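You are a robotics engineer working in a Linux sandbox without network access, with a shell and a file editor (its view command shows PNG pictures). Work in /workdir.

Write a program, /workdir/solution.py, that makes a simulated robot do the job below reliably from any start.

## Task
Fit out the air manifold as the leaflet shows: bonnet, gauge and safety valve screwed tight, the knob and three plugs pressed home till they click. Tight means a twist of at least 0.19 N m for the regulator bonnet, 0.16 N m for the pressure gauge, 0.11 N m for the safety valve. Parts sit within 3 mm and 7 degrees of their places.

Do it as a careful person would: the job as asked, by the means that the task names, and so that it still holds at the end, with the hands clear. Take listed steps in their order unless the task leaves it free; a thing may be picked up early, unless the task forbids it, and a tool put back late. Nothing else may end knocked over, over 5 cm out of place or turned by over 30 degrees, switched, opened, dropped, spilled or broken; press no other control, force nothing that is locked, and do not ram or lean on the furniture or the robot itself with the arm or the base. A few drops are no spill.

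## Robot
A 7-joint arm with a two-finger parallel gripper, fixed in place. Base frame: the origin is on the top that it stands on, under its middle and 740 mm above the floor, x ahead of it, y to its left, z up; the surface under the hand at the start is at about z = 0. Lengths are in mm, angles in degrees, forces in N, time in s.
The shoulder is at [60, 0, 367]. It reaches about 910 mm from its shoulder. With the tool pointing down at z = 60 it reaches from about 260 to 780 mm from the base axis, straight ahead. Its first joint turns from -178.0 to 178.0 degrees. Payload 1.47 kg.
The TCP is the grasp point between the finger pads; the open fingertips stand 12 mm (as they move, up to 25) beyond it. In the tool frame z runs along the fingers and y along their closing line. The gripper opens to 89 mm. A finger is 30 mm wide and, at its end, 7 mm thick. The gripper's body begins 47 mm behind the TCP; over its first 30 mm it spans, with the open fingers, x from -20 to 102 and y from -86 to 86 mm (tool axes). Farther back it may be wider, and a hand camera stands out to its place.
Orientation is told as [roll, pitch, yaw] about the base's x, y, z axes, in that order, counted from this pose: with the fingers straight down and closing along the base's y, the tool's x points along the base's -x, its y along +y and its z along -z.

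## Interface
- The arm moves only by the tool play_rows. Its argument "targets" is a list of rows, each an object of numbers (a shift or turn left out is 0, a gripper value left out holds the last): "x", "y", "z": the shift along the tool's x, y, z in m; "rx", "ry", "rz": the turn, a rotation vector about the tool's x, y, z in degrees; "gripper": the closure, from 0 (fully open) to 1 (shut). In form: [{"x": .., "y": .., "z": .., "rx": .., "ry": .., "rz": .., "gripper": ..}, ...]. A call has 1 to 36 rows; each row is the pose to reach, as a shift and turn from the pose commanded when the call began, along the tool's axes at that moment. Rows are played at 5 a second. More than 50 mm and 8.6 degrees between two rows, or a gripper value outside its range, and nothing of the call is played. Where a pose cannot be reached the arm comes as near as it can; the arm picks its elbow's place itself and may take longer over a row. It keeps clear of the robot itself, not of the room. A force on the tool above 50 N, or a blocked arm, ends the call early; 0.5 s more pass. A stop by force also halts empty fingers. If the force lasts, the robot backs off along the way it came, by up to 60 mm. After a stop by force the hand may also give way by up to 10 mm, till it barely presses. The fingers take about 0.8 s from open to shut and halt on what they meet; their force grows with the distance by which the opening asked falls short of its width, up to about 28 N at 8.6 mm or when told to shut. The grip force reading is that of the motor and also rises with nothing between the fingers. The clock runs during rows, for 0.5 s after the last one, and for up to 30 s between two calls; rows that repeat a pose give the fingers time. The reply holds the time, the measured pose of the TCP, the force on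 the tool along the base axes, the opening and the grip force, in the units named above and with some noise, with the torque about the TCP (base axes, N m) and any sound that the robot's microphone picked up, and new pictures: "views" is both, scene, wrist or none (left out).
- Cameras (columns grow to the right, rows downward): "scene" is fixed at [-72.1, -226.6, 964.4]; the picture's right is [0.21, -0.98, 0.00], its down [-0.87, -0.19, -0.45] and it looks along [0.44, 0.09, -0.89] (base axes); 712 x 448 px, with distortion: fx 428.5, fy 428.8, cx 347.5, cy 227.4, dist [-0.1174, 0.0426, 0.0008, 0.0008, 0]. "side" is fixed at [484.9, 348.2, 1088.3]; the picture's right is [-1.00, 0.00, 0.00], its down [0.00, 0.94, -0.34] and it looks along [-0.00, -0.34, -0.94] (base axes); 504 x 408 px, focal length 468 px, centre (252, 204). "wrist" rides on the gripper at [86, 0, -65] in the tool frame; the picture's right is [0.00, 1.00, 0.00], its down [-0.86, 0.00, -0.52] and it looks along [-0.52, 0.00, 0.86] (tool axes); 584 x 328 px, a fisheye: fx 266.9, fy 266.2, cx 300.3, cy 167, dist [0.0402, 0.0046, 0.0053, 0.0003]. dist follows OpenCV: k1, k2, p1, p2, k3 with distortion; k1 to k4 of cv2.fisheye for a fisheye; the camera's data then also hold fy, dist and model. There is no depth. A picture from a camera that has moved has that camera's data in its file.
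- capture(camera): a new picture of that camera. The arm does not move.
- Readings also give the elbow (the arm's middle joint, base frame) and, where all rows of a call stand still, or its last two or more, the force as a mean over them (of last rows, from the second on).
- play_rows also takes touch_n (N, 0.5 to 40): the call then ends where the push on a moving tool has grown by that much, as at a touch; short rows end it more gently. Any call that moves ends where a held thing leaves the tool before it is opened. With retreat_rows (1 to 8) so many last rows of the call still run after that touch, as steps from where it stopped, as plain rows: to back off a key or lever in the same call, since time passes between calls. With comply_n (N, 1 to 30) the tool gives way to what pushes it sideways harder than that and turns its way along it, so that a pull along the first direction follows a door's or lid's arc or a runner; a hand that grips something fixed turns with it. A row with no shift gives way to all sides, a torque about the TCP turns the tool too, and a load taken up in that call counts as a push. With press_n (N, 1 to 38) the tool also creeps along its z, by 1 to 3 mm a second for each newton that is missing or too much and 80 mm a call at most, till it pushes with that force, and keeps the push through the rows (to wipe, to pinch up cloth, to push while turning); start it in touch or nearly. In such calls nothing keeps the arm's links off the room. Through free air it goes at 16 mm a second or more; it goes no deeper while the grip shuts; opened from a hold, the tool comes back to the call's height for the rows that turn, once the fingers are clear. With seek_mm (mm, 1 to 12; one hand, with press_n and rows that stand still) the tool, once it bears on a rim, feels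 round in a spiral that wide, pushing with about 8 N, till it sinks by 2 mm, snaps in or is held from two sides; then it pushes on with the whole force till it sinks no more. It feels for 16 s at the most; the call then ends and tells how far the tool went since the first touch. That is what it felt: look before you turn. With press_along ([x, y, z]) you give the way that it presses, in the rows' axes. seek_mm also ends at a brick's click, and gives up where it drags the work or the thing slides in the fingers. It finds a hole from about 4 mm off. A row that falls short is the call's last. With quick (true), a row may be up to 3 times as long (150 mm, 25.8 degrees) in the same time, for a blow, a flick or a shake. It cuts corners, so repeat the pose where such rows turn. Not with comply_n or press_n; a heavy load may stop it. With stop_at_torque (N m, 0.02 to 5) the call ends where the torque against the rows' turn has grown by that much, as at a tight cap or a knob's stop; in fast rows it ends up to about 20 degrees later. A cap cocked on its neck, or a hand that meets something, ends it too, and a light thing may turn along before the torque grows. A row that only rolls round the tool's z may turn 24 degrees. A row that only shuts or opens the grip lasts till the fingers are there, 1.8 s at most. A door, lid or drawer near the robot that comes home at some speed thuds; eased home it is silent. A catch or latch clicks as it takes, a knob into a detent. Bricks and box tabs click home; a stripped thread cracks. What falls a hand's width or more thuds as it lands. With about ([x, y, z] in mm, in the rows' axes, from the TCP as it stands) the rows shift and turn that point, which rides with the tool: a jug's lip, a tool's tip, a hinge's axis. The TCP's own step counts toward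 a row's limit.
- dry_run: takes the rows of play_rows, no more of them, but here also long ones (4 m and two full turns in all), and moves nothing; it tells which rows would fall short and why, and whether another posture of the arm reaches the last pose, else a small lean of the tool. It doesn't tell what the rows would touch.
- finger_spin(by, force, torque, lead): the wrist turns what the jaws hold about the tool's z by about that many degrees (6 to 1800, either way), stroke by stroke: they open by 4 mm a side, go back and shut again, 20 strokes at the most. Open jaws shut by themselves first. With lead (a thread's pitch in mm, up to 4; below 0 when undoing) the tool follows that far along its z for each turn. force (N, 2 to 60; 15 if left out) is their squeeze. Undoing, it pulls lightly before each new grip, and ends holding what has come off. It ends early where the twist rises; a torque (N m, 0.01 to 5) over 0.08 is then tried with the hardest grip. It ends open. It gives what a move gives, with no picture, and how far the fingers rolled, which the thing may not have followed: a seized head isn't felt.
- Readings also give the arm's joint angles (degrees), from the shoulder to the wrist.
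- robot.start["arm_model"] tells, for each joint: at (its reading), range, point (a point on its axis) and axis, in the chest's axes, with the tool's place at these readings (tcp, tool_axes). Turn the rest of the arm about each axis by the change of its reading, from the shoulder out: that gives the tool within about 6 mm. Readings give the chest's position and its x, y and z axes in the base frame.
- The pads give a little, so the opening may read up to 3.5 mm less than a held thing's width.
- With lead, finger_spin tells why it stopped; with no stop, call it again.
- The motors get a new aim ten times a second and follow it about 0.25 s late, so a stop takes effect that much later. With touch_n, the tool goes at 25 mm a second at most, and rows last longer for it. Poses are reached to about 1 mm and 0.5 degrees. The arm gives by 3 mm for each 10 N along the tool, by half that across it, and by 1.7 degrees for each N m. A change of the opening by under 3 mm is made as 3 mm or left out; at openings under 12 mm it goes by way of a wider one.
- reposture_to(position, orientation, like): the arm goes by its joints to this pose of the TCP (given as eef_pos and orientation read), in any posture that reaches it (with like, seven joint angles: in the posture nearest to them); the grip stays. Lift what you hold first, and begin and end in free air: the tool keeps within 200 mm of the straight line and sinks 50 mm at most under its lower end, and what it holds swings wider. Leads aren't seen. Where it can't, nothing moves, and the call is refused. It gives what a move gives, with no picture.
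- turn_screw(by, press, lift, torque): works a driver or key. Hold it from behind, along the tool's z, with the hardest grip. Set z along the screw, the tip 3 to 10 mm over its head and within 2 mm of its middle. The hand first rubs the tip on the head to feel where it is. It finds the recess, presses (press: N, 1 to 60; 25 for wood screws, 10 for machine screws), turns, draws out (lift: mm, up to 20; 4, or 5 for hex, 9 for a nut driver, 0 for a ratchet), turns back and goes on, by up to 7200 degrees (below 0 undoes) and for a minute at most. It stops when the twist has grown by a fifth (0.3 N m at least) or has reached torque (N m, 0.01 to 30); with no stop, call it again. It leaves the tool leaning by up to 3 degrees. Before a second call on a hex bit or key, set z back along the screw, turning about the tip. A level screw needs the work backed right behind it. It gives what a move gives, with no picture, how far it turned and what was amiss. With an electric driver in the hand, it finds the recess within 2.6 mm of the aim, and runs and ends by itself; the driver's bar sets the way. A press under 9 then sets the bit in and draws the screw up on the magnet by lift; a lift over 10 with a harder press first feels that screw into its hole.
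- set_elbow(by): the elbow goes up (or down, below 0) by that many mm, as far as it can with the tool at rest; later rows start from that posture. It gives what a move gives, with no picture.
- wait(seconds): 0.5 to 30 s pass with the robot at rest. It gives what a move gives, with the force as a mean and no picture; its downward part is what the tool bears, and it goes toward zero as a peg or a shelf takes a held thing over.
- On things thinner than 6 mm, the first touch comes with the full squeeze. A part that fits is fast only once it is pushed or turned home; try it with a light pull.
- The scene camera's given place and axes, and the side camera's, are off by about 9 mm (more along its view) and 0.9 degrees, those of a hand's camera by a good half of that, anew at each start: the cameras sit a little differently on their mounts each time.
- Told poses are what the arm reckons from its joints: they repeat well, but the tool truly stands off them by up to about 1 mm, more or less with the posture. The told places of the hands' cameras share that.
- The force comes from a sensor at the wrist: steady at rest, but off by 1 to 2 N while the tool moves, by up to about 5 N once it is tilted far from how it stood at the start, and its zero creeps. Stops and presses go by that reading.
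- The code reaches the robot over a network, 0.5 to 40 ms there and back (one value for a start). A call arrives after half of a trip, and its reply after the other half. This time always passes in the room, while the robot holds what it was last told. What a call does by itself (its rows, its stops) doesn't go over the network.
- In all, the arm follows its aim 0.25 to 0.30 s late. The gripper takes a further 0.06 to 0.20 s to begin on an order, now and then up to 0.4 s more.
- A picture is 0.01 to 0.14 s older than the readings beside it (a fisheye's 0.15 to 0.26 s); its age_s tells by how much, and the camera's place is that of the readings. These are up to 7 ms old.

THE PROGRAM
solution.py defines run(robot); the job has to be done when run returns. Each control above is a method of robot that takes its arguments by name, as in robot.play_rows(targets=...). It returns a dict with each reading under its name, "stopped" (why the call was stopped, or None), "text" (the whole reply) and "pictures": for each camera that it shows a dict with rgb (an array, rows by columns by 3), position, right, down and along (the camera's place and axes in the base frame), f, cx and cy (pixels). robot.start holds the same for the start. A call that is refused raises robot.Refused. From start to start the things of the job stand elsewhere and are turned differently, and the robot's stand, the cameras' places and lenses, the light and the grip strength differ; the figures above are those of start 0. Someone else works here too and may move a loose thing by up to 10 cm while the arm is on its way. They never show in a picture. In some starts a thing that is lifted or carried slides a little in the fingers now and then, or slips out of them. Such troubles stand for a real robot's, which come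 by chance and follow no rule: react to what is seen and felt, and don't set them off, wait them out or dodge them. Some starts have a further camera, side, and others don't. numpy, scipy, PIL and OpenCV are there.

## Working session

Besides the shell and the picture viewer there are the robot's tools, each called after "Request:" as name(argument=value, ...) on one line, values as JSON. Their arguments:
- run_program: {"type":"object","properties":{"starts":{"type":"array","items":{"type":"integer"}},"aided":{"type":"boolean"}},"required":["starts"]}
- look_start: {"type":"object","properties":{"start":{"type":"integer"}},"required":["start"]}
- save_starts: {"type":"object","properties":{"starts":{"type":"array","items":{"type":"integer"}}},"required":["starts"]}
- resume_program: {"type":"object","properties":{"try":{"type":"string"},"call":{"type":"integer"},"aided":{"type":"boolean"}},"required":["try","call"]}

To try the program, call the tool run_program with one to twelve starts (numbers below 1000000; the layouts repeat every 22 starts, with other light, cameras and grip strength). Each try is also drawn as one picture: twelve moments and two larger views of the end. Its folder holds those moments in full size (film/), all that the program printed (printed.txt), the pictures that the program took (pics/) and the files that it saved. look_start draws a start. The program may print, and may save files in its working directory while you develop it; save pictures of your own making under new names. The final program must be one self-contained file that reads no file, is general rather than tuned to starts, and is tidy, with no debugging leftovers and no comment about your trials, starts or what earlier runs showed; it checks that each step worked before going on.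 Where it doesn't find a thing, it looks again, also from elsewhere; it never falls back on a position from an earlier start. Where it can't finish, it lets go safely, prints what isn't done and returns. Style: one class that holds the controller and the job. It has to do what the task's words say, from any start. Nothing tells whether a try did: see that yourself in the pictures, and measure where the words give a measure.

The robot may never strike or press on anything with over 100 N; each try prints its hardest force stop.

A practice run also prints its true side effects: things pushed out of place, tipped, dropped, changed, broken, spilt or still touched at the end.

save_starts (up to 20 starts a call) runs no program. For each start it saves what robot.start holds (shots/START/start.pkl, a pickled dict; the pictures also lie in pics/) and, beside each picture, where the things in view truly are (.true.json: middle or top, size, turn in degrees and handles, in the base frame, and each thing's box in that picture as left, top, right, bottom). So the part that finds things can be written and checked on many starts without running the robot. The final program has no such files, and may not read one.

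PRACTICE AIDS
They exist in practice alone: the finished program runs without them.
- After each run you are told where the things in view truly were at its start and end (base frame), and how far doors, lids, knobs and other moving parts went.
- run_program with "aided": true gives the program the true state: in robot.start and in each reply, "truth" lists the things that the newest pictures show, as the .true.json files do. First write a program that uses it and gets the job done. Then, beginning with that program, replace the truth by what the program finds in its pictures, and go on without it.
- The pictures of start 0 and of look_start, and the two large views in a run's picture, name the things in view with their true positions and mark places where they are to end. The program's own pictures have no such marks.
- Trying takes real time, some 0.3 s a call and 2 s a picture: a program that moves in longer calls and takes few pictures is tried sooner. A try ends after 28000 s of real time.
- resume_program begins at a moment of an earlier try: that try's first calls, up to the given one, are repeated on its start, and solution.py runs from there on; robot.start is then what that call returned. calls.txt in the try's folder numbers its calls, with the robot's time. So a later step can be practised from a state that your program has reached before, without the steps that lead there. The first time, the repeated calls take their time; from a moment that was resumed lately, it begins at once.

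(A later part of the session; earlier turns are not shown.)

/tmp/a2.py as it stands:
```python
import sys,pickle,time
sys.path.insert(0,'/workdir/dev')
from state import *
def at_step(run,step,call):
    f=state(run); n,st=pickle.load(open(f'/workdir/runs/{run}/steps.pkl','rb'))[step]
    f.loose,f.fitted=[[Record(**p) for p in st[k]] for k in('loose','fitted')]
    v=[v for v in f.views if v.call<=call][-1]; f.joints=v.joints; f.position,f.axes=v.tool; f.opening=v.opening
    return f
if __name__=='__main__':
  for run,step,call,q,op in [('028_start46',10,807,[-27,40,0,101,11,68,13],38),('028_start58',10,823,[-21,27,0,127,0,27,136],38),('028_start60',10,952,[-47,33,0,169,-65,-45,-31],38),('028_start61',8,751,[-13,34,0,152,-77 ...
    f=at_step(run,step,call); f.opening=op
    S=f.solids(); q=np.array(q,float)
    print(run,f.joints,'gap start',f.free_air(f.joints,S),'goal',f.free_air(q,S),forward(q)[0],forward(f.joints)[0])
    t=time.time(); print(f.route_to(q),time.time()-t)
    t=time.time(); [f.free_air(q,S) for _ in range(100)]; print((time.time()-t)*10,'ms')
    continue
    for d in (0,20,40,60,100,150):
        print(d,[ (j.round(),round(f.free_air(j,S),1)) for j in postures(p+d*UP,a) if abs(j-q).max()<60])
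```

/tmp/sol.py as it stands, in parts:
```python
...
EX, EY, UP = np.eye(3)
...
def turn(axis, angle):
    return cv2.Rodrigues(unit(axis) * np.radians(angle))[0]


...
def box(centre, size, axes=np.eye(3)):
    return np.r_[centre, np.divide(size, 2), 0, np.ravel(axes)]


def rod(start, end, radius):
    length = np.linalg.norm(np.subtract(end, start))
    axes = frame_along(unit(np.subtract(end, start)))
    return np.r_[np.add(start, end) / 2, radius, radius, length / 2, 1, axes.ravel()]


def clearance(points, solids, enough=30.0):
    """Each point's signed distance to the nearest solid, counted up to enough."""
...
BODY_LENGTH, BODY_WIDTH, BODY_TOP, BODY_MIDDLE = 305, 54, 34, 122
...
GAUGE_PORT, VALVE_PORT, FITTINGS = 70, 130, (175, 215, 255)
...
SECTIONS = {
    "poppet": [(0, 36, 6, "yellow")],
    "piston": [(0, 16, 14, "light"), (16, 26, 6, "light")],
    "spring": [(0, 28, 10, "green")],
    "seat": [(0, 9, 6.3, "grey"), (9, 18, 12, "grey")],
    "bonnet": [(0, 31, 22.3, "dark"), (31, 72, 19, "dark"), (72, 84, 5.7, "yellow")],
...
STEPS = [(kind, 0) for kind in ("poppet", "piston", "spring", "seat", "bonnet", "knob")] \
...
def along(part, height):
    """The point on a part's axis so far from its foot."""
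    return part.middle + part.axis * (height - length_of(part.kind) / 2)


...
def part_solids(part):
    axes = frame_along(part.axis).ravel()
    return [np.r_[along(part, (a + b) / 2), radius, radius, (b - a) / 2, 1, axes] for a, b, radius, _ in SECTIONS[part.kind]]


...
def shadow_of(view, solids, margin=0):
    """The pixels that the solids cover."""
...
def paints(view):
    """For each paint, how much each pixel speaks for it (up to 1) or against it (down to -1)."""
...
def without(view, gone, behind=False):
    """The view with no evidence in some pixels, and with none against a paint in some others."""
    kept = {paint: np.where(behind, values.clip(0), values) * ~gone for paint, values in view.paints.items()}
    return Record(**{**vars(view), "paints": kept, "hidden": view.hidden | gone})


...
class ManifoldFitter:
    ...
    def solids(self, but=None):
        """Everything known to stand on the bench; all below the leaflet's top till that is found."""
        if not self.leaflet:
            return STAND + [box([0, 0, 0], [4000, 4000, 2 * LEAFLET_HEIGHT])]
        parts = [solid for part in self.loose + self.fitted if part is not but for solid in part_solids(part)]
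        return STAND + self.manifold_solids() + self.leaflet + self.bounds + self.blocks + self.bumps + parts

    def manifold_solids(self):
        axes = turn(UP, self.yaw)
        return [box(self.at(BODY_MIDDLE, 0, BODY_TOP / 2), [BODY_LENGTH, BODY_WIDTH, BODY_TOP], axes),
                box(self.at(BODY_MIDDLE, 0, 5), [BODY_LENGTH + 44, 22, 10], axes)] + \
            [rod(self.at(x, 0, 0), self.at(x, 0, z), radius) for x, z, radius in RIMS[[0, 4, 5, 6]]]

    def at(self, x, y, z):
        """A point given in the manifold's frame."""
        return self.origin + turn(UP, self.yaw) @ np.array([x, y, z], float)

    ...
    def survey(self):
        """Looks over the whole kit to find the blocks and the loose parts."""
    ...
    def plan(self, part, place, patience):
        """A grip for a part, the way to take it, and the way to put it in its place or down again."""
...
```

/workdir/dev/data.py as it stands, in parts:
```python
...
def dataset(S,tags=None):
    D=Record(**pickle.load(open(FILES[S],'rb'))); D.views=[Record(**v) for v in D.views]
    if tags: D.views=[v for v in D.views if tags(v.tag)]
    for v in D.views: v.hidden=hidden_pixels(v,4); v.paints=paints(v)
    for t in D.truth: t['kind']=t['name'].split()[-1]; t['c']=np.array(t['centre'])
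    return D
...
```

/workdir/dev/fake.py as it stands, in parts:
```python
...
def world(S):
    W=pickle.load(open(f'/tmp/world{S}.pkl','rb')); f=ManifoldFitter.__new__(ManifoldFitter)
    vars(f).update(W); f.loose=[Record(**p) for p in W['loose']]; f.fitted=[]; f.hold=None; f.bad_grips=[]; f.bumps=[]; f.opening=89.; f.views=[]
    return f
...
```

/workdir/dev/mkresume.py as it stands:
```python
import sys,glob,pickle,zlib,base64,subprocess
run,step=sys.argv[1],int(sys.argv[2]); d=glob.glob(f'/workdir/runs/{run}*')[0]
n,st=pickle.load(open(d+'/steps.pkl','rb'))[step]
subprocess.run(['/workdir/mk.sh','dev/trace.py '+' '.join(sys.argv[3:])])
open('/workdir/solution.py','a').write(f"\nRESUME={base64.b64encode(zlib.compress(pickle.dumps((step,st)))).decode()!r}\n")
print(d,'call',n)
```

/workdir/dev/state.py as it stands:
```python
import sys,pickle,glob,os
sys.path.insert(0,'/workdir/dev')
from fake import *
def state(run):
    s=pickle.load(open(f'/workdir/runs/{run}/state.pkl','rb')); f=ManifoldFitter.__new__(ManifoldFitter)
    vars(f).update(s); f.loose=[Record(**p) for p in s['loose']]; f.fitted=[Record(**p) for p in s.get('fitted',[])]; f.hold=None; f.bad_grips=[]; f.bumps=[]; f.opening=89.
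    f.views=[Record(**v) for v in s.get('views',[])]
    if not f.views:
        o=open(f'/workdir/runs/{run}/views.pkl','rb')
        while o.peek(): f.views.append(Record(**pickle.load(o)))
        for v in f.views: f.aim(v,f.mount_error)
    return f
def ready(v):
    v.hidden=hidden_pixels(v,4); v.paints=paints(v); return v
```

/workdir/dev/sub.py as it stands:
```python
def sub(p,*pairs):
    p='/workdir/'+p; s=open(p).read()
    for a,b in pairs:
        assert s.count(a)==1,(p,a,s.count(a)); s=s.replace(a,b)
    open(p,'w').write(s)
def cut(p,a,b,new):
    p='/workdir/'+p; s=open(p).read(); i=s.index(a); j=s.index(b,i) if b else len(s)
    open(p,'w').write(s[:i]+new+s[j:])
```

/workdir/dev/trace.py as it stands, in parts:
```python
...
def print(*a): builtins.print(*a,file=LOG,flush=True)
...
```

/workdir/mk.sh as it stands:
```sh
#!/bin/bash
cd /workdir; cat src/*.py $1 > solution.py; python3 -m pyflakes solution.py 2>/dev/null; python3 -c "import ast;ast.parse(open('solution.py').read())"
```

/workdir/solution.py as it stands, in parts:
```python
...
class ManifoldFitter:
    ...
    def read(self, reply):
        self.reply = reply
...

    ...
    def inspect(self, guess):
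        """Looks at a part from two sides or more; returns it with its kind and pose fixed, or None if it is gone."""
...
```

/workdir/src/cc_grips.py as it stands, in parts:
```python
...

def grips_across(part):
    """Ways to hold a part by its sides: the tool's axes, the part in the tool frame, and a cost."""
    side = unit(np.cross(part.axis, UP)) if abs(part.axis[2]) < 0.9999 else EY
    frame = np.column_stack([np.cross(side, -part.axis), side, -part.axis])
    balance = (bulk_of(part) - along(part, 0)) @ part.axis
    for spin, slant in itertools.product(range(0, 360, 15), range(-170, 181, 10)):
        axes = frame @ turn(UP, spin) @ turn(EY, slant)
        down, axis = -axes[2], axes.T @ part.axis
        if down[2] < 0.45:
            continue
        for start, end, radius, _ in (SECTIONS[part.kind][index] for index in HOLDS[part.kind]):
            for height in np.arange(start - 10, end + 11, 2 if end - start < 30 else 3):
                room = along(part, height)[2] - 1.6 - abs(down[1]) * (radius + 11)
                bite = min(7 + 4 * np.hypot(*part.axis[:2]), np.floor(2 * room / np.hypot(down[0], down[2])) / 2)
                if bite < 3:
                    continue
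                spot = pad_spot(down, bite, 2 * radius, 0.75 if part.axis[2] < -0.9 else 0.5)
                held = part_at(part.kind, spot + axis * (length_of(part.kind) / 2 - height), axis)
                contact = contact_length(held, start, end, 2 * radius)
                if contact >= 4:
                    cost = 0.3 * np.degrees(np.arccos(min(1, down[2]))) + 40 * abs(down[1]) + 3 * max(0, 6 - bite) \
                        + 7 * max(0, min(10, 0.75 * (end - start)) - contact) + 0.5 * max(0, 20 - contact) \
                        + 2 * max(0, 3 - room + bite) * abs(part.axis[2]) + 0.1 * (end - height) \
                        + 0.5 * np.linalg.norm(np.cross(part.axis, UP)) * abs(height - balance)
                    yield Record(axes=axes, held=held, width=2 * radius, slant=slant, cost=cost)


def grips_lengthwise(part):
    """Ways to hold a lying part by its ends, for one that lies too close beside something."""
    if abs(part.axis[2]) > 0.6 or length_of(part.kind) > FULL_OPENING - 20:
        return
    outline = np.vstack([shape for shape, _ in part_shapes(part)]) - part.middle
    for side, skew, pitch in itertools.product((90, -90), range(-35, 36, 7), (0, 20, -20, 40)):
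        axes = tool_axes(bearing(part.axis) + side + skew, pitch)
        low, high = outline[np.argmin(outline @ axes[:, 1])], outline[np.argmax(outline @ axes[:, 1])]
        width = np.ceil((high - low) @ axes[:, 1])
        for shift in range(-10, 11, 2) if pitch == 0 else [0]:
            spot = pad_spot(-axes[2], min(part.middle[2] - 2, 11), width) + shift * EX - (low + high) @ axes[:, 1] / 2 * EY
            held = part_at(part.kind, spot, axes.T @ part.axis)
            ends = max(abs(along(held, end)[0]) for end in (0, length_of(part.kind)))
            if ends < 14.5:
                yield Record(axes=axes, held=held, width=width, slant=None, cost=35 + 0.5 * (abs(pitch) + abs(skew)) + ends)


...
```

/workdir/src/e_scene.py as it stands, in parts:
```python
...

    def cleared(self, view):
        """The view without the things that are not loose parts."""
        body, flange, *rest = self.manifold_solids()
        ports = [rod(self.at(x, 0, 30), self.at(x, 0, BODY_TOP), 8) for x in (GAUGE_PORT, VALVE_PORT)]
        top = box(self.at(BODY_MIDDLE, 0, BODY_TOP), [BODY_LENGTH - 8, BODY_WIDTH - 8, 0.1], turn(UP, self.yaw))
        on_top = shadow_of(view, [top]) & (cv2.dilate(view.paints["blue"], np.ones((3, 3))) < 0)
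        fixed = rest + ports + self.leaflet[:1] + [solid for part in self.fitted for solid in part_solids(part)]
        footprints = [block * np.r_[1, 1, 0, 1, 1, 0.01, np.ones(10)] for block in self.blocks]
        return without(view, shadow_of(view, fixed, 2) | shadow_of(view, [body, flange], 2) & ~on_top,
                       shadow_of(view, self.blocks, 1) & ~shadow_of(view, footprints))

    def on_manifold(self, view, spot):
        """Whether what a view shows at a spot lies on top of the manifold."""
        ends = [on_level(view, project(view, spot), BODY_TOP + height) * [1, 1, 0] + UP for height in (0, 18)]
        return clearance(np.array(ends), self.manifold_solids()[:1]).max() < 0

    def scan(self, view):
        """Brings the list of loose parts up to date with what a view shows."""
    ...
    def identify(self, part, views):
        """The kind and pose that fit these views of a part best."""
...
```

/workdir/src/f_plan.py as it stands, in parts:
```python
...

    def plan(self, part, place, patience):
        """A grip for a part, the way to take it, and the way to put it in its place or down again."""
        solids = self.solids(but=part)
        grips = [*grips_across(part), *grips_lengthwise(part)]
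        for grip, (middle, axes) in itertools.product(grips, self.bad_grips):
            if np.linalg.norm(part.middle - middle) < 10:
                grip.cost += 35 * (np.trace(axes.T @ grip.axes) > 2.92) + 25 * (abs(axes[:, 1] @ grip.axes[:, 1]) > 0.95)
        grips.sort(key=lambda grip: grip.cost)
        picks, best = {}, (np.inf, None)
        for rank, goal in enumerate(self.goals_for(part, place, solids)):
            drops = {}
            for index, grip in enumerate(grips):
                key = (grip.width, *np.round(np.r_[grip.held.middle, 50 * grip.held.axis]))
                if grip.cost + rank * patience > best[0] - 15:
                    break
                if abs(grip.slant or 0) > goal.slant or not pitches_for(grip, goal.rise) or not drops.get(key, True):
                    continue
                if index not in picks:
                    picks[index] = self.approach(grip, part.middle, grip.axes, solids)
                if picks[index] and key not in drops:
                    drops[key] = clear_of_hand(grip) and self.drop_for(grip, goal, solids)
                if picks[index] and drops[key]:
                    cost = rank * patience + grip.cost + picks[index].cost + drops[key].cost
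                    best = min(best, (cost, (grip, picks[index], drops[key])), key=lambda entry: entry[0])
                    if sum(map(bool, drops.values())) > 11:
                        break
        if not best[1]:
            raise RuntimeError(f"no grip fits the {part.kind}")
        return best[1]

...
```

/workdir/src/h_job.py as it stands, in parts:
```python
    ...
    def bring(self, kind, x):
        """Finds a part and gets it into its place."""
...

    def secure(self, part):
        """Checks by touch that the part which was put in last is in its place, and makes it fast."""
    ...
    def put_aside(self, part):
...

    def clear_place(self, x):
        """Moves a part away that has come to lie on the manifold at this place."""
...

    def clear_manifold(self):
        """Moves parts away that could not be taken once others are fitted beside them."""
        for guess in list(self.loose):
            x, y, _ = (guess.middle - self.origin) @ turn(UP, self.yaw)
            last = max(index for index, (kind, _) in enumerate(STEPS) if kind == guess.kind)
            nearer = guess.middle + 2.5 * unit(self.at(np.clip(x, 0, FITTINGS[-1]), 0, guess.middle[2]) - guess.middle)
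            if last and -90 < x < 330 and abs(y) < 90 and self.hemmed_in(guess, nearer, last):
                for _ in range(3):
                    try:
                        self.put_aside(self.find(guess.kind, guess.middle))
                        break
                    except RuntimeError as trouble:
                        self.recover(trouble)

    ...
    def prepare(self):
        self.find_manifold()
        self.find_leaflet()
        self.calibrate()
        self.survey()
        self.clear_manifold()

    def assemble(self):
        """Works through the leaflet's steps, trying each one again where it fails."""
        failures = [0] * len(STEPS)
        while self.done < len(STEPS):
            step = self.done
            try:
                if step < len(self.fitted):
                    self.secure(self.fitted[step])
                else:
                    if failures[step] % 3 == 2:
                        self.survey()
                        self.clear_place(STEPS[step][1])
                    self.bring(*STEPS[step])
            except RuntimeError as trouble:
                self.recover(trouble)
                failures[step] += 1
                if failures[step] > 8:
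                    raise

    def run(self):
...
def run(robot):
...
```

View /tmp/o.png

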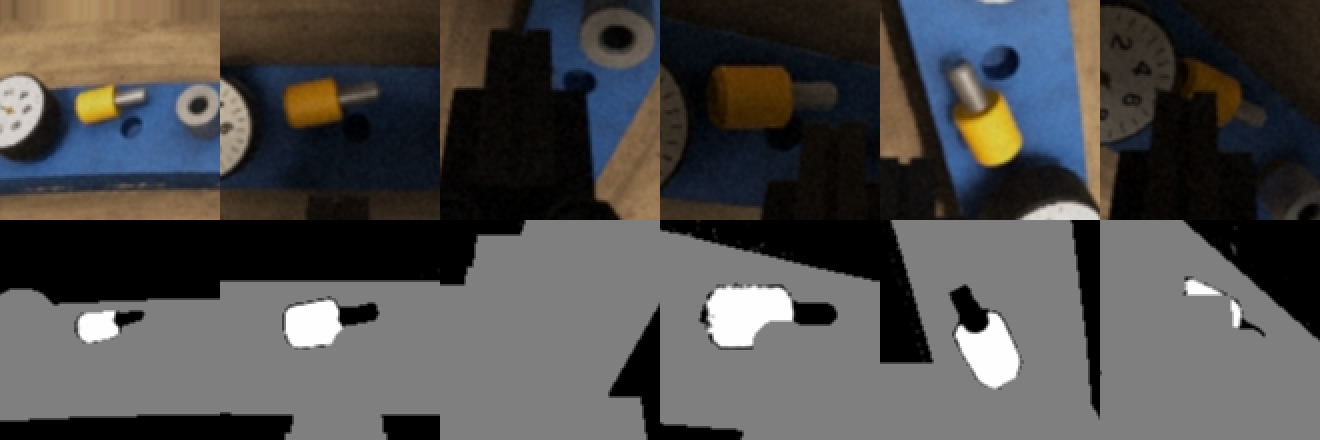

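```bash
cd /workdir; python3 - <<'E'
import sys; sys.path.insert(0,'dev')
from sub import *
cut('src/e_scene.py','    def cleared(self, view):','    def on_manifold','''    def cleared(self, view):
        """The view without the things that are not loose parts."""
        body, flange, *rest = self.manifold_solids()
        ports = [rod(self.at(x, 0, 30), self.at(x, 0, BODY_TOP), 8) for x in (GAUGE_PORT, VALVE_PORT)]
        fitted = [solid for part in self.fitted for solid in part_solids(part)]
        fixed = shadow_of(view, rest + ports + self.leaflet[:1] + fitted, 2)
        face = box(self.at(BODY_MIDDLE, 0, BODY_TOP), [BODY_LENGTH - 8, BODY_WIDTH - 8, 0.1], turn(UP, self.yaw))
        top = shadow_of(view, [face])
        lying = top & ~fixed & (cv2.dilate(view.paints["blue"], np.ones((3, 3))) < 0)
        round_lying = top & (cv2.dilate(lying.astype(np.uint8), np.ones((21, 21))) > 0)
        footprints = [block * np.r_[1, 1, 0, 1, 1, 0.01, np.ones(10)] for block in self.blocks]
        return without(view, fixed | shadow_of(view, [body, flange], 2) & ~round_lying,
                       shadow_of(view, self.blocks, 1) & ~shadow_of(view, footprints))

''')
E
./mk.sh; cat > /tmp/b2.py <<'E'
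import sys; sys.path.insert(0,'/tmp'); sys.path.insert(0,'/workdir/dev')
from a2 import *
f=at_step('036_start93',7,100)
V={v.call:ready(v) for v in f.views if 95<=v.call<=110}
def show(): print([(p.kind,p.middle.round(),round(p.match,2),round(p.sight,2)) for p in f.loose])
show()
for c in (95,98,104,107): f.scan(V[c]); show()
p=min(f.loose,key=lambda p:np.linalg.norm(p.middle-[370,133,43]))
b=f.identify(p,[V[104],V[107]]); print(b.kind,b.middle,b.axis,b.match)
f.loose=[q for q in f.loose if q is not p]+[b]
g,pick,drop=f.plan(b,None,100); print(g.slant,g.width,pick.position,pick.joints,drop.position)
E
python3 /tmp/b2.py; (time python3 /tmp/t4.py) 2>&1 | cut -c1-200 | tail -50
```

```text
[('valve', array([433., -29.,  12.]), np.float64(0.7), np.float64(0.76)), ('plug', array([266., 365.,   9.]), np.float64(0.89), np.float64(1.05)), ('plug', array([355.,  87.,   9.]), np.float64(0.7), np.float64(0.09)), ('plug', array([388., 121.,   9.]), np.float64(0.84), np.float64(0.32)), ('plug', array([327., 229.,   9.]), np.float64(0.9), np.float64(1.02))]
[('valve', array([433., -29.,  12.]), np.float64(0.7), np.float64(0.76)), ('plug', array([266., 365.,   9.]), np.float64(0.89), np.float64(1.05)), ('plug', array([355.,  87.,   9.]), np.float64(0.7), np.float64(0.09)), ('plug', array([388., 121.,   9.]), np.float64(0.84), np.float64(0.32)), ('plug', array([327., 229.,   9.]), np.float64(0.9), np.float64(1.02))]
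[('plug', array([266., 365.,   9.]), np.float64(0.89), np.float64(1.05)), ('plug', array([388., 121.,   9.]), np.float64(0.84), np.float64(0.32)), ('plug', array([327., 229.,   9.]), np.float64(0.9), np.float64(1.02)), ('valve', array([421., 405.,  12.]), np.float64(0.79), np.float64(0.35)), ('plug', array([372., 129.,  43.]), np.float64(0.66), np.float64(0.58))]
[('plug', array([266., 365.,   9.]), np.float64(0.89), np.float64(1.05)), ('plug', array([388., 121.,   9.]), np.float64(0.84), np.float64(0.32)), ('plug', array([327., 229.,   9.]), np.float64(0.9), np.float64(1.02)), ('valve', array([421., 405.,  12.]), np.float64(0.79), np.float64(0.35)), ('plug', array([372., 129.,  43.]), np.float64(0.66), np.float64(0.58))]
[('plug', array([266., 365.,   9.]), np.float64(0.89), np.float64(1.05)), ('plug', array([327., 229.,   9.]), np.float64(0.9), np.float64(1.02)), ('valve', array([421., 405.,  12.]), np.float64(0.79), np.float64(0.35)), ('plug', array([373., 131.,  43.]), np.float64(0.9), np.float64(0.74))]
plug [372.14 129.5   42.96] [ 0.55  0.82 -0.16] 0.6931882605921844
S0 L0  | 
S23 L1  | 
S24 L2  | 
S25 L3  | 
S26 L4 bon kno pis plu plu plu pop sea spr val | 
  valve->valve at [595. 366.  17.] err [ 1.99  0.6  -5.49] tilt 65->94 match 0.67 sight 0.81 FREE valve x1.33 err [ 1.31 -0.5  -0.67] tilt 62 match 0.87
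S27 L5  | 
S28 L6  | 
S7 L7  | 
  gauge->gauge at [360. 702.  21.] err [ 1.43 -0.53 -0.5 ] tilt 0->0 match 0.70 sight 0.53 FREE gauge x1.10 err [ 1.94 -1.42  1.66] tilt 2 match 0.71
S30 L8  | 
S31 L9  | 
S32 L10  | bon gau kno pis pis pis plu plu plu sea spr val
S33 L11  | 
S12 L12  | 
S35 L13  | 
S36 L14 bon gau kno pis plu plu plu pop sea spr | 
  piston->seat at [677. 340.  13.] err [-0.29 -0.9  -2.74] tilt 0->56 match 0.26 sight 0.85 FREE seat x1.23 err [-0.76 -1.99 25.46] tilt 116 match 0.33
  gauge->gauge at [484. 409.  17.] err [ 1.02 -0.33  0.27] tilt 53->53 match 0.88 sight 1.00 FREE gauge x1.12 err [ 0.83 -0.25 -0.74] tilt 53 match 0.89
S37 L15  | 
S38 L16  | 
S39 L17  | 
S40 L18  | 
S41 L19  | 
  knob->knob at [335. 387.  10.] err [-0.34 -0.61  0.  ] tilt 0->0 match 0.90 sight 0.88 FREE knob x1.10 err [-0.31  0.16 -3.96] tilt 4 match 0.96
S42 L20  | 
S43 L21  | bon gau kno pis plu plu plu plu pop sea spr val
  plug->poppet at [405.  33.  27.] err [ 3.19 -5.   -9.  ] tilt 0->0 match 0.74 sight 0.58 FREE plug x1.85 err [-0.18  0.56  3.55] tilt 5 match 0.90
poppet 21 err [0.69 1.3  1.95] match [0.47 0.57 0.74] free [0.92 1.  ] 0.2
piston 20 err [0.68 1.44 1.95] match [0.26 0.76 0.88] free [1.   1.06] 1.0
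spring 20 err [0.7  1.75 2.08] match [0.7  0.72 0.76] free [0.99 1.02] 0.1
seat 20 err [0.59 1.57 2.01] match [0.75 0.79 0.88] free [0.99 1.01] 0.9
bonnet 22 err [1.14 1.91 2.22] match [0.84 0.85 0.9 ] free [1.03 1.08] 0.8
knob 21 err [0.46 0.95 1.52] match [0.84 0.86 0.88] free [1.08 1.09] 0.1
gauge 21 err [0.84 1.28 1.52] match [0.68 0.72 0.88] free [0.95 1.07] 1.3
valve 20 err [0.7  1.61 2.08] match [0.67 0.78 0.85] free [1.   1.03] 0.5
plug 63 err [0.65 1.58 5.93] match [0.66 0.79 0.85] free [1.02 1.04] 0.3

real	3m49.294s
user	7m17.044s
sys	0m5.776sTraceback (most recent call last):
  File "/tmp/b2.py", line 11, in <module>
    g,pick,drop=f.plan(b,None,100); print(g.slant,g.width,pick.position,pick.joints,drop.position)
                ~~~~~~^^^^^^^^^^^^
  File "/tmp/sol.py", line 1400, in plan
    raise RuntimeError(f"no grip fits the {part.kind}")
RuntimeError: no grip fits the plug
```

```bash
cd /workdir; python3 - <<'E'
import sys; sys.path.insert(0,'dev')
from sub import *
sub('src/cc_grips.py',
('def grips_across(part):','def grips_across(part, floor):'),
('room = along(part, height)[2] - 1.6','room = along(part, height)[2] - floor - 1.6'),
('def grips_lengthwise(part):','def grips_lengthwise(part, floor):'),
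('min(part.middle[2] - 2, 11)','min(part.middle[2] - floor - 2, 11)'))
sub('src/f_plan.py',
('''        solids = self.solids(but=part)
        grips = [*grips_across(part), *grips_lengthwise(part)]''','''        solids, floor = self.solids(but=part), self.floor_under(part)
        grips = [*grips_across(part, floor), *grips_lengthwise(part, floor)]'''),
('''    def plan(self, part, place, patience):''','''    def floor_under(self, part):
        """The height of what a part lies on: the bench, a block or the manifold."""
        foot = part.middle[None] * [1, 1, 0] + UP
        tops = [2 * slab[2] for slab in self.manifold_solids()[:1] + self.blocks if clearance(foot, [slab])[0] < 0]
        return max((top for top in tops if top < part.middle[2] - 4 and abs(part.axis[2]) < 0.9), default=0)

    def plan(self, part, place, patience):'''))
E
./mk.sh; python3 /tmp/b2.py | tail -2; cat > /tmp/b3.py <<'E'
import sys; sys.path.insert(0,'/workdir/dev')
from fake import *
for S in (32,43):
    D=dataset(S,lambda t:t.split()[-1] in SECTIONS or t in('survey','calib')); f=world(S); f.loose=[]
    for v in D.views:
        if v.tag=='survey' or v.tag.split()[-1] in SECTIONS: f.scan(v)
    print(S,[(p.kind,((p.middle-f.origin)@turn(UP,f.yaw)).round().tolist(),round(float(p.match),2)) for p in f.loose if p.kind in('piston','plug','poppet')])
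E
python3 /tmp/b3.py
```

```text
plug [372.14 129.5   42.96] [ 0.55  0.82 -0.16] 0.6931882605921844
-90 18 [377.59 137.59  62.46] [ 25.26   6.72   0.   147.45  -8.44  34.09 156.55] [358.51 324.83  29.82]
32 [('plug', [419.0, -23.0, 9.0], 0.87), ('plug', [303.0, 179.0, 9.0], 0.92), ('plug', [293.0, -89.0, 9.0], 0.89), ('piston', [113.0, 87.0, 14.0], 0.38), ('piston', [147.0, 76.0, 14.0], 0.32), ('piston', [95.0, -161.0, 13.0], 1.0)]
43 [('piston', [-297.0, 177.0, 13.0], 0.91), ('plug', [163.0, 145.0, 9.0], 0.48), ('plug', [201.0, 44.0, 9.0], 0.93), ('plug', [160.0, 165.0, 9.0], 0.4), ('plug', [29.0, 66.0, 9.0], 0.78), ('poppet', [105.0, -100.0, 18.0], 0.69)]
```

```bash
cd /workdir; python3 dev/mkresume.py 034_start93 7; echo "LIMIT=4000" >> solution.py
```

```text
/workdir/runs/034_start93 call 1071
```

Request:
resume_program(try="034_start93", call=1071, aided=true)

```text
start 93: the program ran to its end; ended at 1733 s after 120 calls; force stops 0; side effects: none; picture: runs/037_start93/film.png
truly, at the start (base frame, mm): valve poppet middle [390.0, 64.0, 18.0], turned -46.0 degrees; nylon piston middle [600.0, 340.0, 13.0], turned -164.0 degrees; coil spring middle [690.0, 362.0, 14.0], turned 41.0 degrees; spring seat middle [597.0, 96.0, 9.0], turned -164.0 degrees; regulator bonnet middle [518.0, 261.0, 21.0], turned -120.0 degrees; regulator knob middle [259.0, 205.0, 10.0], turned -72.0 degrees; pressure gauge middle [414.0, 381.0, 21.0], turned 158.0 degrees; safety valve middle [434.0, -29.0, 11.0], turned -71.0 degrees; blanking plug middle [327.0, 229.0, 9.0], turned -4.0 degrees; blanking plug middle [326.0, 6.0, 9.0], turned -161.0 degrees; blanking plug middle [227.0, -192.0, 9.0], turned 57.0 degrees; plug block middle [371.0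, -40.0, 12.0], turned -134.0 degrees; leaflet middle [667.0, -29.0, 133.0], turned -128.0 degrees; drilled block middle [578.0, 174.0, 9.0], turned -130.0 degrees
truly, at the end (base frame, mm): regulator bonnet middle [449.0, 223.0, 76.0], turned 74.0 degrees; regulator knob middle [449.0, 223.0, 115.0], turned -70.0 degrees; pressure gauge middle [400.0, 173.0, 45.0], turned 158.0 degrees; safety valve middle [357.0, 131.0, 56.0], turned 125.0 degrees; blanking plug middle [327.0, 229.0, 9.0], turned -4.0 degrees; blanking plug middle [380.0, 124.0, 43.0], turned -34.0 degrees; blanking plug middle [266.0, 366.0, 9.0], turned 60.0 degrees; plug block middle [371.0, -40.0, 12.0], turned -134.0 degrees; drilled block middle [578.0, 175.0, 9.0], turned -130.0 degrees; leaflet middle [667.0, -29.0, 133.0], turned -128.0 degrees
Not done: valve, plug, plug, plug (there is no room to turn the valve).
 calls 120 t 1732.5 cpu 12 MB 193
```

```bash
cd /workdir; grep -v "SLID\|last_look\|take ->" runs/037_start93/log.txt | cut -c1-190 | sed -n 12,26p
```

```text
#71-76 t1676 touch_top(<valve [357.1 130.7  49.7] ax[  0   0 100] m0.00>) -> 5.93
#77 t1678 screw(<valve [357.1 130.7  49.7] ax[  0   0 100] m0.00> 5.93) RAISED RuntimeError('there is no room to turn the valve')
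#71 t1678 secure(<valve [357.1 130.7  49.7] ax[  0   0 100] m0.00>) RAISED RuntimeError('there is no room to turn the valve')
Trying again: there is no room to turn the valve.
#77-82 t1684 touch_top(<valve [357.1 130.7  49.7] ax[  0   0 100] m0.00>) -> 5.93
#83 t1686 screw(<valve [357.1 130.7  49.7] ax[  0   0 100] m0.00> 5.93) RAISED RuntimeError('there is no room to turn the valve')
#77 t1686 secure(<valve [357.1 130.7  49.7] ax[  0   0 100] m0.00>) RAISED RuntimeError('there is no room to turn the valve')
Trying again: there is no room to turn the valve.
#83-88 t1692 touch_top(<valve [357.1 130.7  49.7] ax[  0   0 100] m0.00>) -> 5.73
#89 t1693 screw(<valve [357.1 130.7  49.7] ax[  0   0 100] m0.00> 5.73) RAISED RuntimeError('there is no room to turn the valve')
#83 t1693 secure(<valve [357.1 130.7  49.7] ax[  0   0 100] m0.00>) RAISED RuntimeError('there is no room to turn the valve')
Trying again: there is no room to turn the valve.
#89-94 t1700 touch_top(<valve [357.1 130.7  49.7] ax[  0   0 100] m0.00>) -> 6.03
#95 t1701 screw(<valve [357.1 130.7  49.7] ax[  0   0 100] m0.00> 6.03) RAISED RuntimeError('there is no room to turn the valve')
#89 t1701 secure(<valve [357.1 130.7  49.7] ax[  0   0 100] m0.00>) RAISED RuntimeError('there is no room to turn the valve')
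```

```bash
cd /workdir; python3 - <<'E'
import sys; sys.path.insert(0,'dev')
from sub import *
sub('src/h_job.py',
('''                if step < len(self.fitted):
                    self.secure(self.fitted[step])
                else:
                    if failures[step] % 3 == 2:
                        self.survey()
                        self.clear_place(STEPS[step][1])
                    self.bring(*STEPS[step])
''','''                if failures[step] % 3 == 2:
                    self.survey()
                    self.clear_place(STEPS[step][1])
                if step < len(self.fitted):
                    self.secure(self.fitted[step])
                else:
                    self.bring(*STEPS[step])
'''))
E
sed -n '/def assemble/,/def run/p' src/h_job.py; grep -n "def floor_under\|def on_manifold\|def clear_place\|def put_aside" src/*.py; grep -v "SLID\|last_look\|take ->" runs/037_start93/log.txt | cut -c1-190 | sed -n 1,12p
```

```text
    def assemble(self):
        """Works through the leaflet's steps, trying each one again where it fails."""
        failures = [0] * len(STEPS)
        while self.done < len(STEPS):
            step = self.done
            try:
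                if failures[step] % 3 == 2:
                    self.survey()
                    self.clear_place(STEPS[step][1])
                if step < len(self.fitted):
                    self.secure(self.fitted[step])
                else:
                    self.bring(*STEPS[step])
            except RuntimeError as trouble:
                self.recover(trouble)
                failures[step] += 1
                if failures[step] > 8:
                    raise

    def run(self):
src/e_scene.py:48:    def on_manifold(self, view, spot):
src/f_plan.py:102:    def floor_under(self, part):
src/h_job.py:44:    def put_aside(self, part):
src/h_job.py:49:    def clear_place(self, x):
TRUE [434.0, -29.0, 11.0] d[-1.   0.1  0.5] tilt 94 #1-7 t1574 inspect(<valve [433.3 -28.7  11.5] ax[-71 -71  -7] m0.70>) -> <valve [433.  -28.9  11.5] ax[-70 -71  -7] m0.87>
#7-7 t1574 plan(<valve [433.  -28.9  11.5] ax[-70 -71  -7] m0.87> [357.1 130.7  -0.3] 100) -> (<grip slNone w53.0 c45 tipH27> <at [440.  -36.   24.1] q[ -5  16   0 147   0  17  39] op67.0 c2
#18-27 t1606 put_down -> None
TRUE [365.0, 322.0, 11.0] d[ 0.2 -0.   0.5] tilt 94 #27-36 t1618 inspect(<valve [364.1 321.6  11.5] ax[-25 -96  -7] m1.00>) -> <valve [365.2 322.   11.5] ax[-27 -96  -7] m0.82>
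#36-36 t1618 plan(<valve [365.2 322.   11.5] ax[-27 -96  -7] m0.82> [357.1 130.7  -0.3] 200) -> (<grip sl-50 w23.0 c54 tipH20> <at [362.3 311.6  30.1] q[ 23  38   0 150 -46 -49  -8] op37.0 c
p3.8 p-0.8 #49-64 t1659 put_in -> None
#1-64 t1659 bring(valve 130) -> None
#64-70 t1669 touch_top(<valve [357.1 130.7  49.7] ax[  0   0 100] m0.00>) -> 5.93
#71 t1670 screw(<valve [357.1 130.7  49.7] ax[  0   0 100] m0.00> 5.93) RAISED RuntimeError('there is no room to turn the valve')
#64 t1670 secure(<valve [357.1 130.7  49.7] ax[  0   0 100] m0.00>) RAISED RuntimeError('there is no room to turn the valve')
Trying again: there is no room to turn the valve.
#71-76 t1676 touch_top(<valve [357.1 130.7  49.7] ax[  0   0 100] m0.00>) -> 5.93
```

```bash
cd /workdir; python3 dev/mkresume.py 034_start93 7; echo "LIMIT=4000" >> solution.py
```

```text
/workdir/runs/034_start93 call 1071
```

Request:
resume_program(try="034_start93", call=1071, aided=true)

```text
start 93: the program ran to its end; ended at 1838 s after 205 calls; force stops 0; side effects: none; picture: runs/038_start93/film.png
truly, at the start (base frame, mm): valve poppet middle [390.0, 64.0, 18.0], turned -46.0 degrees; nylon piston middle [600.0, 340.0, 13.0], turned -164.0 degrees; coil spring middle [690.0, 362.0, 14.0], turned 41.0 degrees; spring seat middle [597.0, 96.0, 9.0], turned -164.0 degrees; regulator bonnet middle [518.0, 261.0, 21.0], turned -120.0 degrees; regulator knob middle [259.0, 205.0, 10.0], turned -72.0 degrees; pressure gauge middle [414.0, 381.0, 21.0], turned 158.0 degrees; safety valve middle [434.0, -29.0, 11.0], turned -71.0 degrees; blanking plug middle [327.0, 229.0, 9.0], turned -4.0 degrees; blanking plug middle [326.0, 6.0, 9.0], turned -161.0 degrees; blanking plug middle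 [227.0, -192.0, 9.0], turned 57.0 degrees; plug block middle [371.0, -40.0, 12.0], turned -134.0 degrees; leaflet middle [667.0, -29.0, 133.0], turned -128.0 degrees; drilled block middle [578.0, 174.0, 9.0], turned -130.0 degrees
truly, at the end (base frame, mm): regulator bonnet middle [449.0, 223.0, 76.0], turned 74.0 degrees; regulator knob middle [449.0, 223.0, 115.0], turned -70.0 degrees; pressure gauge middle [400.0, 173.0, 45.0], turned 158.0 degrees; safety valve middle [357.0, 131.0, 56.0], turned 126.0 degrees; blanking plug middle [327.0, 229.0, 9.0], turned -4.0 degrees; blanking plug middle [378.0, 125.0, 43.0], turned -34.0 degrees; blanking plug middle [266.0, 366.0, 9.0], turned 60.0 degrees; drilled block middle [578.0, 175.0, 9.0], turned -130.0 degrees; plug block middle [371.0, -40.0, 12.0], turned -134.0 degrees; leaflet middle [667.0, -29.0, 133.0], turned -128.0 degrees
Not done: valve, plug, plug, plug (no grip fits the plug).
 calls 205 t 1838.5 cpu 37 MB 217
```

```bash
cd /workdir; d=$(ls -d runs/*start93 | tail -1); echo $d; grep -v "SLID\|last_look\|take ->" $d/log.txt | cut -c1-190 | sed -n 8,36p
```

```text
runs/038_start93
#64-70 t1668 touch_top(<valve [357.1 130.7  49.7] ax[  0   0 100] m0.00>) -> 5.93
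#71 t1669 screw(<valve [357.1 130.7  49.7] ax[  0   0 100] m0.00> 5.93) RAISED RuntimeError('there is no room to turn the valve')
#64 t1669 secure(<valve [357.1 130.7  49.7] ax[  0   0 100] m0.00>) RAISED RuntimeError('there is no room to turn the valve')
Trying again: there is no room to turn the valve.
#71-76 t1676 touch_top(<valve [357.1 130.7  49.7] ax[  0   0 100] m0.00>) -> 6.03
#77 t1677 screw(<valve [357.1 130.7  49.7] ax[  0   0 100] m0.00> 6.03) RAISED RuntimeError('there is no room to turn the valve')
#71 t1677 secure(<valve [357.1 130.7  49.7] ax[  0   0 100] m0.00>) RAISED RuntimeError('there is no room to turn the valve')
Trying again: there is no room to turn the valve.
#77-96 t1697 survey() -> None
#99-106 t1710 inspect(<plug [355.   86.8   9. ] ax[33 94  0] m0.70>) -> None
#106-118 t1726 inspect(<plug [387.8 121.4   9. ] ax[51 86  0] m0.84>) -> None
TRUE [378.0, 125.0, 43.0] d[-0.4 -0.2  0.6] tilt 90 #118-124 t1733 inspect(<plug [374.8 130.3  43. ] ax[54 84  0] m0.57>) -> <plug [377.6 124.8  43.6] ax[ 56  78 -27] m0.61>
#124 t1733 plan(<plug [377.6 124.8  43.6] ax[ 56  78 -27] m0.61> None 100) RAISED RuntimeError('no grip fits the plug')
Trying again: no grip fits the plug.
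#124-129 t1743 touch_top(<valve [357.1 130.7  49.7] ax[  0   0 100] m0.00>) -> 5.83
#130 t1744 screw(<valve [357.1 130.7  49.7] ax[  0   0 100] m0.00> 5.83) RAISED RuntimeError('there is no room to turn the valve')
#124 t1744 secure(<valve [357.1 130.7  49.7] ax[  0   0 100] m0.00>) RAISED RuntimeError('there is no room to turn the valve')
Trying again: there is no room to turn the valve.
#130-135 t1751 touch_top(<valve [357.1 130.7  49.7] ax[  0   0 100] m0.00>) -> 5.93
#136 t1752 screw(<valve [357.1 130.7  49.7] ax[  0   0 100] m0.00> 5.93) RAISED RuntimeError('there is no room to turn the valve')
#130 t1752 secure(<valve [357.1 130.7  49.7] ax[  0   0 100] m0.00>) RAISED RuntimeError('there is no room to turn the valve')
Trying again: there is no room to turn the valve.
#136-155 t1773 survey() -> None
TRUE [378.0, 125.0, 43.0] d[-0.5 -0.1  0.5] tilt 90 #158-164 t1784 inspect(<plug [377.6 124.8  43.6] ax[ 56  78 -27] m0.61>) -> <plug [377.5 124.9  43.5] ax[ 56  78 -29] m0.63>
#164 t1784 plan(<plug [377.5 124.9  43.5] ax[ 56  78 -29] m0.63> None 100) RAISED RuntimeError('no grip fits the plug')
Trying again: no grip fits the plug.
#164-169 t1794 touch_top(<valve [357.1 130.7  49.7] ax[  0   0 100] m0.00>) -> 6.03
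#170 t1796 screw(<valve [357.1 130.7  49.7] ax[  0   0 100] m0.00> 6.03) RAISED RuntimeError('there is no room to turn the valve')
#164 t1796 secure(<valve [357.1 130.7  49.7] ax[  0   0 100] m0.00>) RAISED RuntimeError('there is no room to turn the valve')
```

```bash
cd /workdir; python3 - <<'E'
import sys; sys.path.insert(0,'dev')
from sub import *
cut('src/h_job.py','    def clear_place(self, x):','    def clear_manifold','''    def clear_top(self):
        """Moves parts away that have come to lie on top of the manifold."""
        for guess in [part for part in self.loose if self.floor_under(part) > BODY_TOP - 5]:
            part = self.inspect(guess)
            if part and self.floor_under(part) > BODY_TOP - 5:
                self.put_aside(part)

''')
sub('src/h_job.py',
('''                    self.survey()
                    self.clear_place(STEPS[step][1])
''','''                    self.survey()
                if failures[step] % 3 == 2 or not failures[step]:
                    self.clear_top()
'''),
('    def clear_manifold(self):','    def clear_sides(self):'),
('        self.clear_manifold()','        self.clear_sides()'))
sub('src/f_plan.py',
('if top < part.middle[2] - 4 and abs(part.axis[2]) < 0.9), default=0)','if top < part.middle[2] - 4), default=0)'),
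('solids, floor = self.solids(but=part), self.floor_under(part)','solids, floor = self.solids(but=part), self.floor_under(part) * (abs(part.axis[2]) < 0.9)'))
E
cat > dev/x4.py <<'E'

def experiment(f):
    f.loose=[]; f.survey(); print([(p.kind,p.middle) for p in f.loose]); f.run()
E
python3 dev/mkresume.py 034_start93 7 dev/x4.py; echo "LIMIT=4000" >> solution.py
```

```text
/workdir/runs/034_start93 call 1071
```

Request:
resume_program(try="034_start93", call=1071, aided=true)

```text
start 93: the program ran to its end; ended at 2032 s after 335 calls; force stops 0; side effects: none; picture: runs/039_start93/film.png
truly, at the start (base frame, mm): valve poppet middle [390.0, 64.0, 18.0], turned -46.0 degrees; nylon piston middle [600.0, 340.0, 13.0], turned -164.0 degrees; coil spring middle [690.0, 362.0, 14.0], turned 41.0 degrees; spring seat middle [597.0, 96.0, 9.0], turned -164.0 degrees; regulator bonnet middle [518.0, 261.0, 21.0], turned -120.0 degrees; regulator knob middle [259.0, 205.0, 10.0], turned -72.0 degrees; pressure gauge middle [414.0, 381.0, 21.0], turned 158.0 degrees; safety valve middle [434.0, -29.0, 11.0], turned -71.0 degrees; blanking plug middle [327.0, 229.0, 9.0], turned -4.0 degrees; blanking plug middle [326.0, 6.0, 9.0], turned -161.0 degrees; blanking plug middle [227.0, -192.0, 9.0], turned 57.0 degrees; plug block middle [371.0, -40.0, 12.0], turned -134.0 degrees; leaflet middle [667.0, -29.0, 133.0], turned -128.0 degrees; drilled block middle [578.0, 174.0, 9.0], turned -130.0 degrees
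truly, at the end (base frame, mm): regulator bonnet middle [449.0, 223.0, 76.0], turned 74.0 degrees; regulator knob middle [449.0, 223.0, 115.0], turned -70.0 degrees; pressure gauge middle [400.0, 173.0, 45.0], turned 158.0 degrees; safety valve middle [357.0, 131.0, 50.0], turned -39.0 degrees; blanking plug middle [325.0, 99.0, 65.0], turned -75.0 degrees; blanking plug middle [297.0, 71.0, 65.0], turned -20.0 degrees; blanking plug middle [269.0, 42.0, 65.0], turned -49.0 degrees; plug block middle [371.0, -40.0, 12.0], turned -134.0 degrees; drilled block middle [578.0, 175.0, 9.0], turned -130.0 degrees; leaflet middle [667.0, -29.0, 133.0], turned -128.0 degrees
Done: the manifold is fitted out.
 calls 332 t 2032.3 cpu 33 MB 199
```

```bash
cd /workdir; d=$(ls -d runs/*start93 | tail -1); echo $d; grep -v "SLID\|last_look\|take ->" $d/log.txt | cut -c1-190 | sed -n 1,14p; grep -c "Trying again" $d/log.txt
```

```text
runs/039_start93
#1-21 t1588 survey() -> None
[('valve', array([433.7, -29.2,  11.5])), ('plug', array([326.9, 228.6,   9. ])), ('plug', array([266.5, 365.3,   9. ])), ('plug', array([372.7, 129.2,  43. ]))]
TRUE [372.0, 129.0, 43.0] d[ 0.5  0.7 -0.8] tilt 90 #21-27 t1597 inspect(<plug [372.7 129.2  43. ] ax[54 84  0] m0.81>) -> <plug [372.5 129.7  42.2] ax[ 55  82 -16] m0.63>
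#27-27 t1597 plan(<plug [372.5 129.7  42.2] ax[ 55  82 -16] m0.63> None 100) -> (<grip sl-90 w18 c7 tipH22> <at [375.8 134.5  62.3] q[ 25   6   0 148  -9  34 157] op32 c51> <at [364.1 324.1 
s-4.0/#38-47 t1625 put_down -> None
TRUE [434.0, -29.0, 11.0] d[-0.8  0.1  0.5] tilt 94 #47-54 t1633 inspect(<valve [433.2 -28.9  11.5] ax[-71 -70  -7] m0.57>) -> <valve [433.2 -28.9  11.5] ax[-70 -71  -7] m0.88>
#54-54 t1633 plan(<valve [433.2 -28.9  11.5] ax[-70 -71  -7] m0.88> [357.1 130.7  -0.3] 100) -> (<grip slNone w53.0 c45 tipH27> <at [440.2 -36.   24.1] q[ -5  16   0 147   0  17  39] op67.0 
#65-74 t1665 put_down -> None
TRUE [393.0, 492.0, 11.0] d[ 0.5 -0.2  0.5] tilt 94 #74-80 t1674 inspect(<valve [392.4 491.3  11.5] ax[ 27 -96  -7] m1.00>) -> <valve [393.5 491.8  11.5] ax[ 24 -97  -7] m0.82>
#80-80 t1674 plan(<valve [393.5 491.8  11.5] ax[ 24 -97  -7] m0.82> [357.1 130.7  -0.3] 200) -> (<grip sl-50 w23.0 c54 tipH20> <at [396.  481.3  30.1] q[  47   39    0  111   87   35 -134] o
p3.7 p-0.7 #92-106 t1713 put_in -> None
#47-106 t1713 bring(valve 130) -> None
#106-112 t1722 touch_top(<valve [357.1 130.7  49.7] ax[  0   0 100] m0.00>) -> 6.03
T-0.01 115 115 115 115 115 115 115 115 115 115 57 58 115 43! 4 T0.10 4 T0.11 4 T0.12 4 T0.14 4 T0.20 #113-201 t1839 screw(<valve [357.1 130.7  49.7] ax[  0   0 100] m0.00> 6.03) -> 0.21
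0
```

```bash
cd /workdir; ./mk.sh; wc solution.py; awk 'length>120{print FILENAME":"FNR": "$0}' src/*.py; python3 - <<'E'
import ast,re
s=open('/workdir/solution.py').read(); t=ast.parse(s)
names=[n.name for n in ast.walk(t) if isinstance(n,ast.FunctionDef)]+[x.id for n in t.body if isinstance(n,ast.Assign) for tg in n.targets for x in ast.walk(tg) if isinstance(x,ast.Name)]
print('unused',[n for n in names if len(re.findall(r'\b'+n+r'\b',s))<2])
print([n.name for n in t.body if isinstance(n,ast.ClassDef)]); print(re.findall(r'truth|open\(|pickle|trial|debug',s))
E
```

```text
 1772 11436 94454 solution.py
src/a_geometry.py:141:         turned[first], turned[second] = c * vectors[first] - s * vectors[second], s * vectors[first] + c * vectors[second]
src/a_geometry.py:155:         side, ahead = (about(about(about(about(np.outer(way, ones), fourth, 2, 0), third, 0, 1), second, 2, 0), first, 0, 1)
src/a_geometry.py:173:     high = np.maximum(np.maximum(start, goal) + [30, 5, 0, 5, 20, 10, 40], [-180, 0, 0, 120, 0, 90, -180]).clip(None, JOINT_HIGH)
src/b_kit.py:49: PROBES = sorted((1.25 * (a * heading(0) + b * heading(60)) for a in range(-3, 4) for b in range(-3, 4) if abs(a + b) < 4),
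src/b_kit.py:88:     return [np.r_[along(part, (a + b) / 2), radius, radius, (b - a) / 2, 1, axes] for a, b, radius, _ in SECTIONS[part.kind]]
src/c_vision.py:95:             "brown": np.minimum.reduce([(warm - 0.11) / 0.07, (0.55 - warm) / 0.1, (0.2 - np.abs(red - yellow)) / 0.05])}
src/c_vision.py:161:     for _, kind, rise, *start in sorted(trials, key=lambda trial: trial[0] * (1 + 0.3 * (trial[2] == RESTS[trial[1]][0])))[-5:]:
src/c_vision.py:163:         values, score = climb(lambda v: fine(part_shapes(resting(kind, v, v[-1], rise))), start[:free], [2, 2, 8][:free])
src/c_vision.py:200:             face, bore = (np.median(sample(view.rgb[..., 0] + 8.0, project(view, middle + radius * ring))) for radius in (12, 3))
src/c_vision.py:294:         beyond = np.maximum(np.abs(offsets @ heading(yaw)) - length / 2, np.abs(offsets @ heading(yaw + 90)) - width / 2)
src/c_vision.py:298:         scores = cv2.filter2D(evidence.astype(np.float32), -1, kernel.astype(np.float32), borderType=cv2.BORDER_CONSTANT)
src/c_vision.py:342:     jumps = np.linalg.norm(colours[..., 8:, :] - colours[..., :-8, :], axis=-1) * np.exp(-0.3 * (steps[4:-4] / reach) ** 2)
src/cc_grips.py:55:             spot = pad_spot(-axes[2], min(part.middle[2] - floor - 2, 11), width) + shift * EX - (low + high) @ axes[:, 1] / 2 * EY
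src/cc_grips.py:59:                 yield Record(axes=axes, held=held, width=width, slant=None, cost=35 + 0.5 * (abs(pitch) + abs(skew)) + ends)
src/d_motion.py:67:         count = int(max(1, np.ceil(np.linalg.norm(position - self.position) / step), np.ceil(np.linalg.norm(swing) / 8)))
src/d_motion.py:216:         for tilt, way, roll, extra in itertools.product((0, 15, 30, 45), range(0, 360, 45), range(0, 360, 30), (0, 60, 130)):
src/d_motion.py:257:                 score, seen, yaw = find_slab(sample(view.paints["blue"], project(view, grid)), grid, BODY_LENGTH, BODY_WIDTH)
src/d_motion.py:262:                     ends = [level_grid(middle + BODY_MIDDLE * heading(yaw + end), 15, 2.0, BOSS_TOP) for end in (180, 0)]
src/e_scene.py:19:         back = box(face[:3] + heading(place[2]) * LEAFLET_DEPTH * 0.6, [LEAFLET_DEPTH * 0.6, LEAFLET_WIDTH, LEAFLET_HEIGHT],
src/e_scene.py:113:             if not found() and paint_of(part.kind) == paint_of(kind) and (part.match < 0.55 or self.all_known(part.kind, part)):
src/f_plan.py:56:         grip = Record(held=part_at(part.kind, pad_spot(-axes[2], min(part.middle[2] - 3, 7), 2 * radius), axes.T @ part.axis),
src/f_plan.py:67:             if fall > (14 if abs(goal.rise) < 45 else 6 * squat) or (goal.core and clearance(points, goal.core, 3).min() < 2.2):
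src/f_plan.py:86:         """Where a part may go, best first: into its place if one is given, or on the bench: upright, lying, inverted."""
src/f_plan.py:114:                 grip.cost += 35 * (np.trace(axes.T @ grip.axes) > 2.92) + 25 * (abs(axes[:, 1] @ grip.axes[:, 1]) > 0.95)
src/g_hands.py:41:             fits.append(climb(lambda v: score(part_shapes(part_at(part.kind, part.middle + [*v[:2], 0], turn(UP, v[2]) @ part.axis))),
unused ['__init__']
['ManifoldFitter']
['trial', 'trial', 'trial', 'trial', 'trial', 'trial', 'trial', 'trial', 'trial', 'trial', 'trial', 'trial', 'trial', 'trial', 'trial', 'trial']
```

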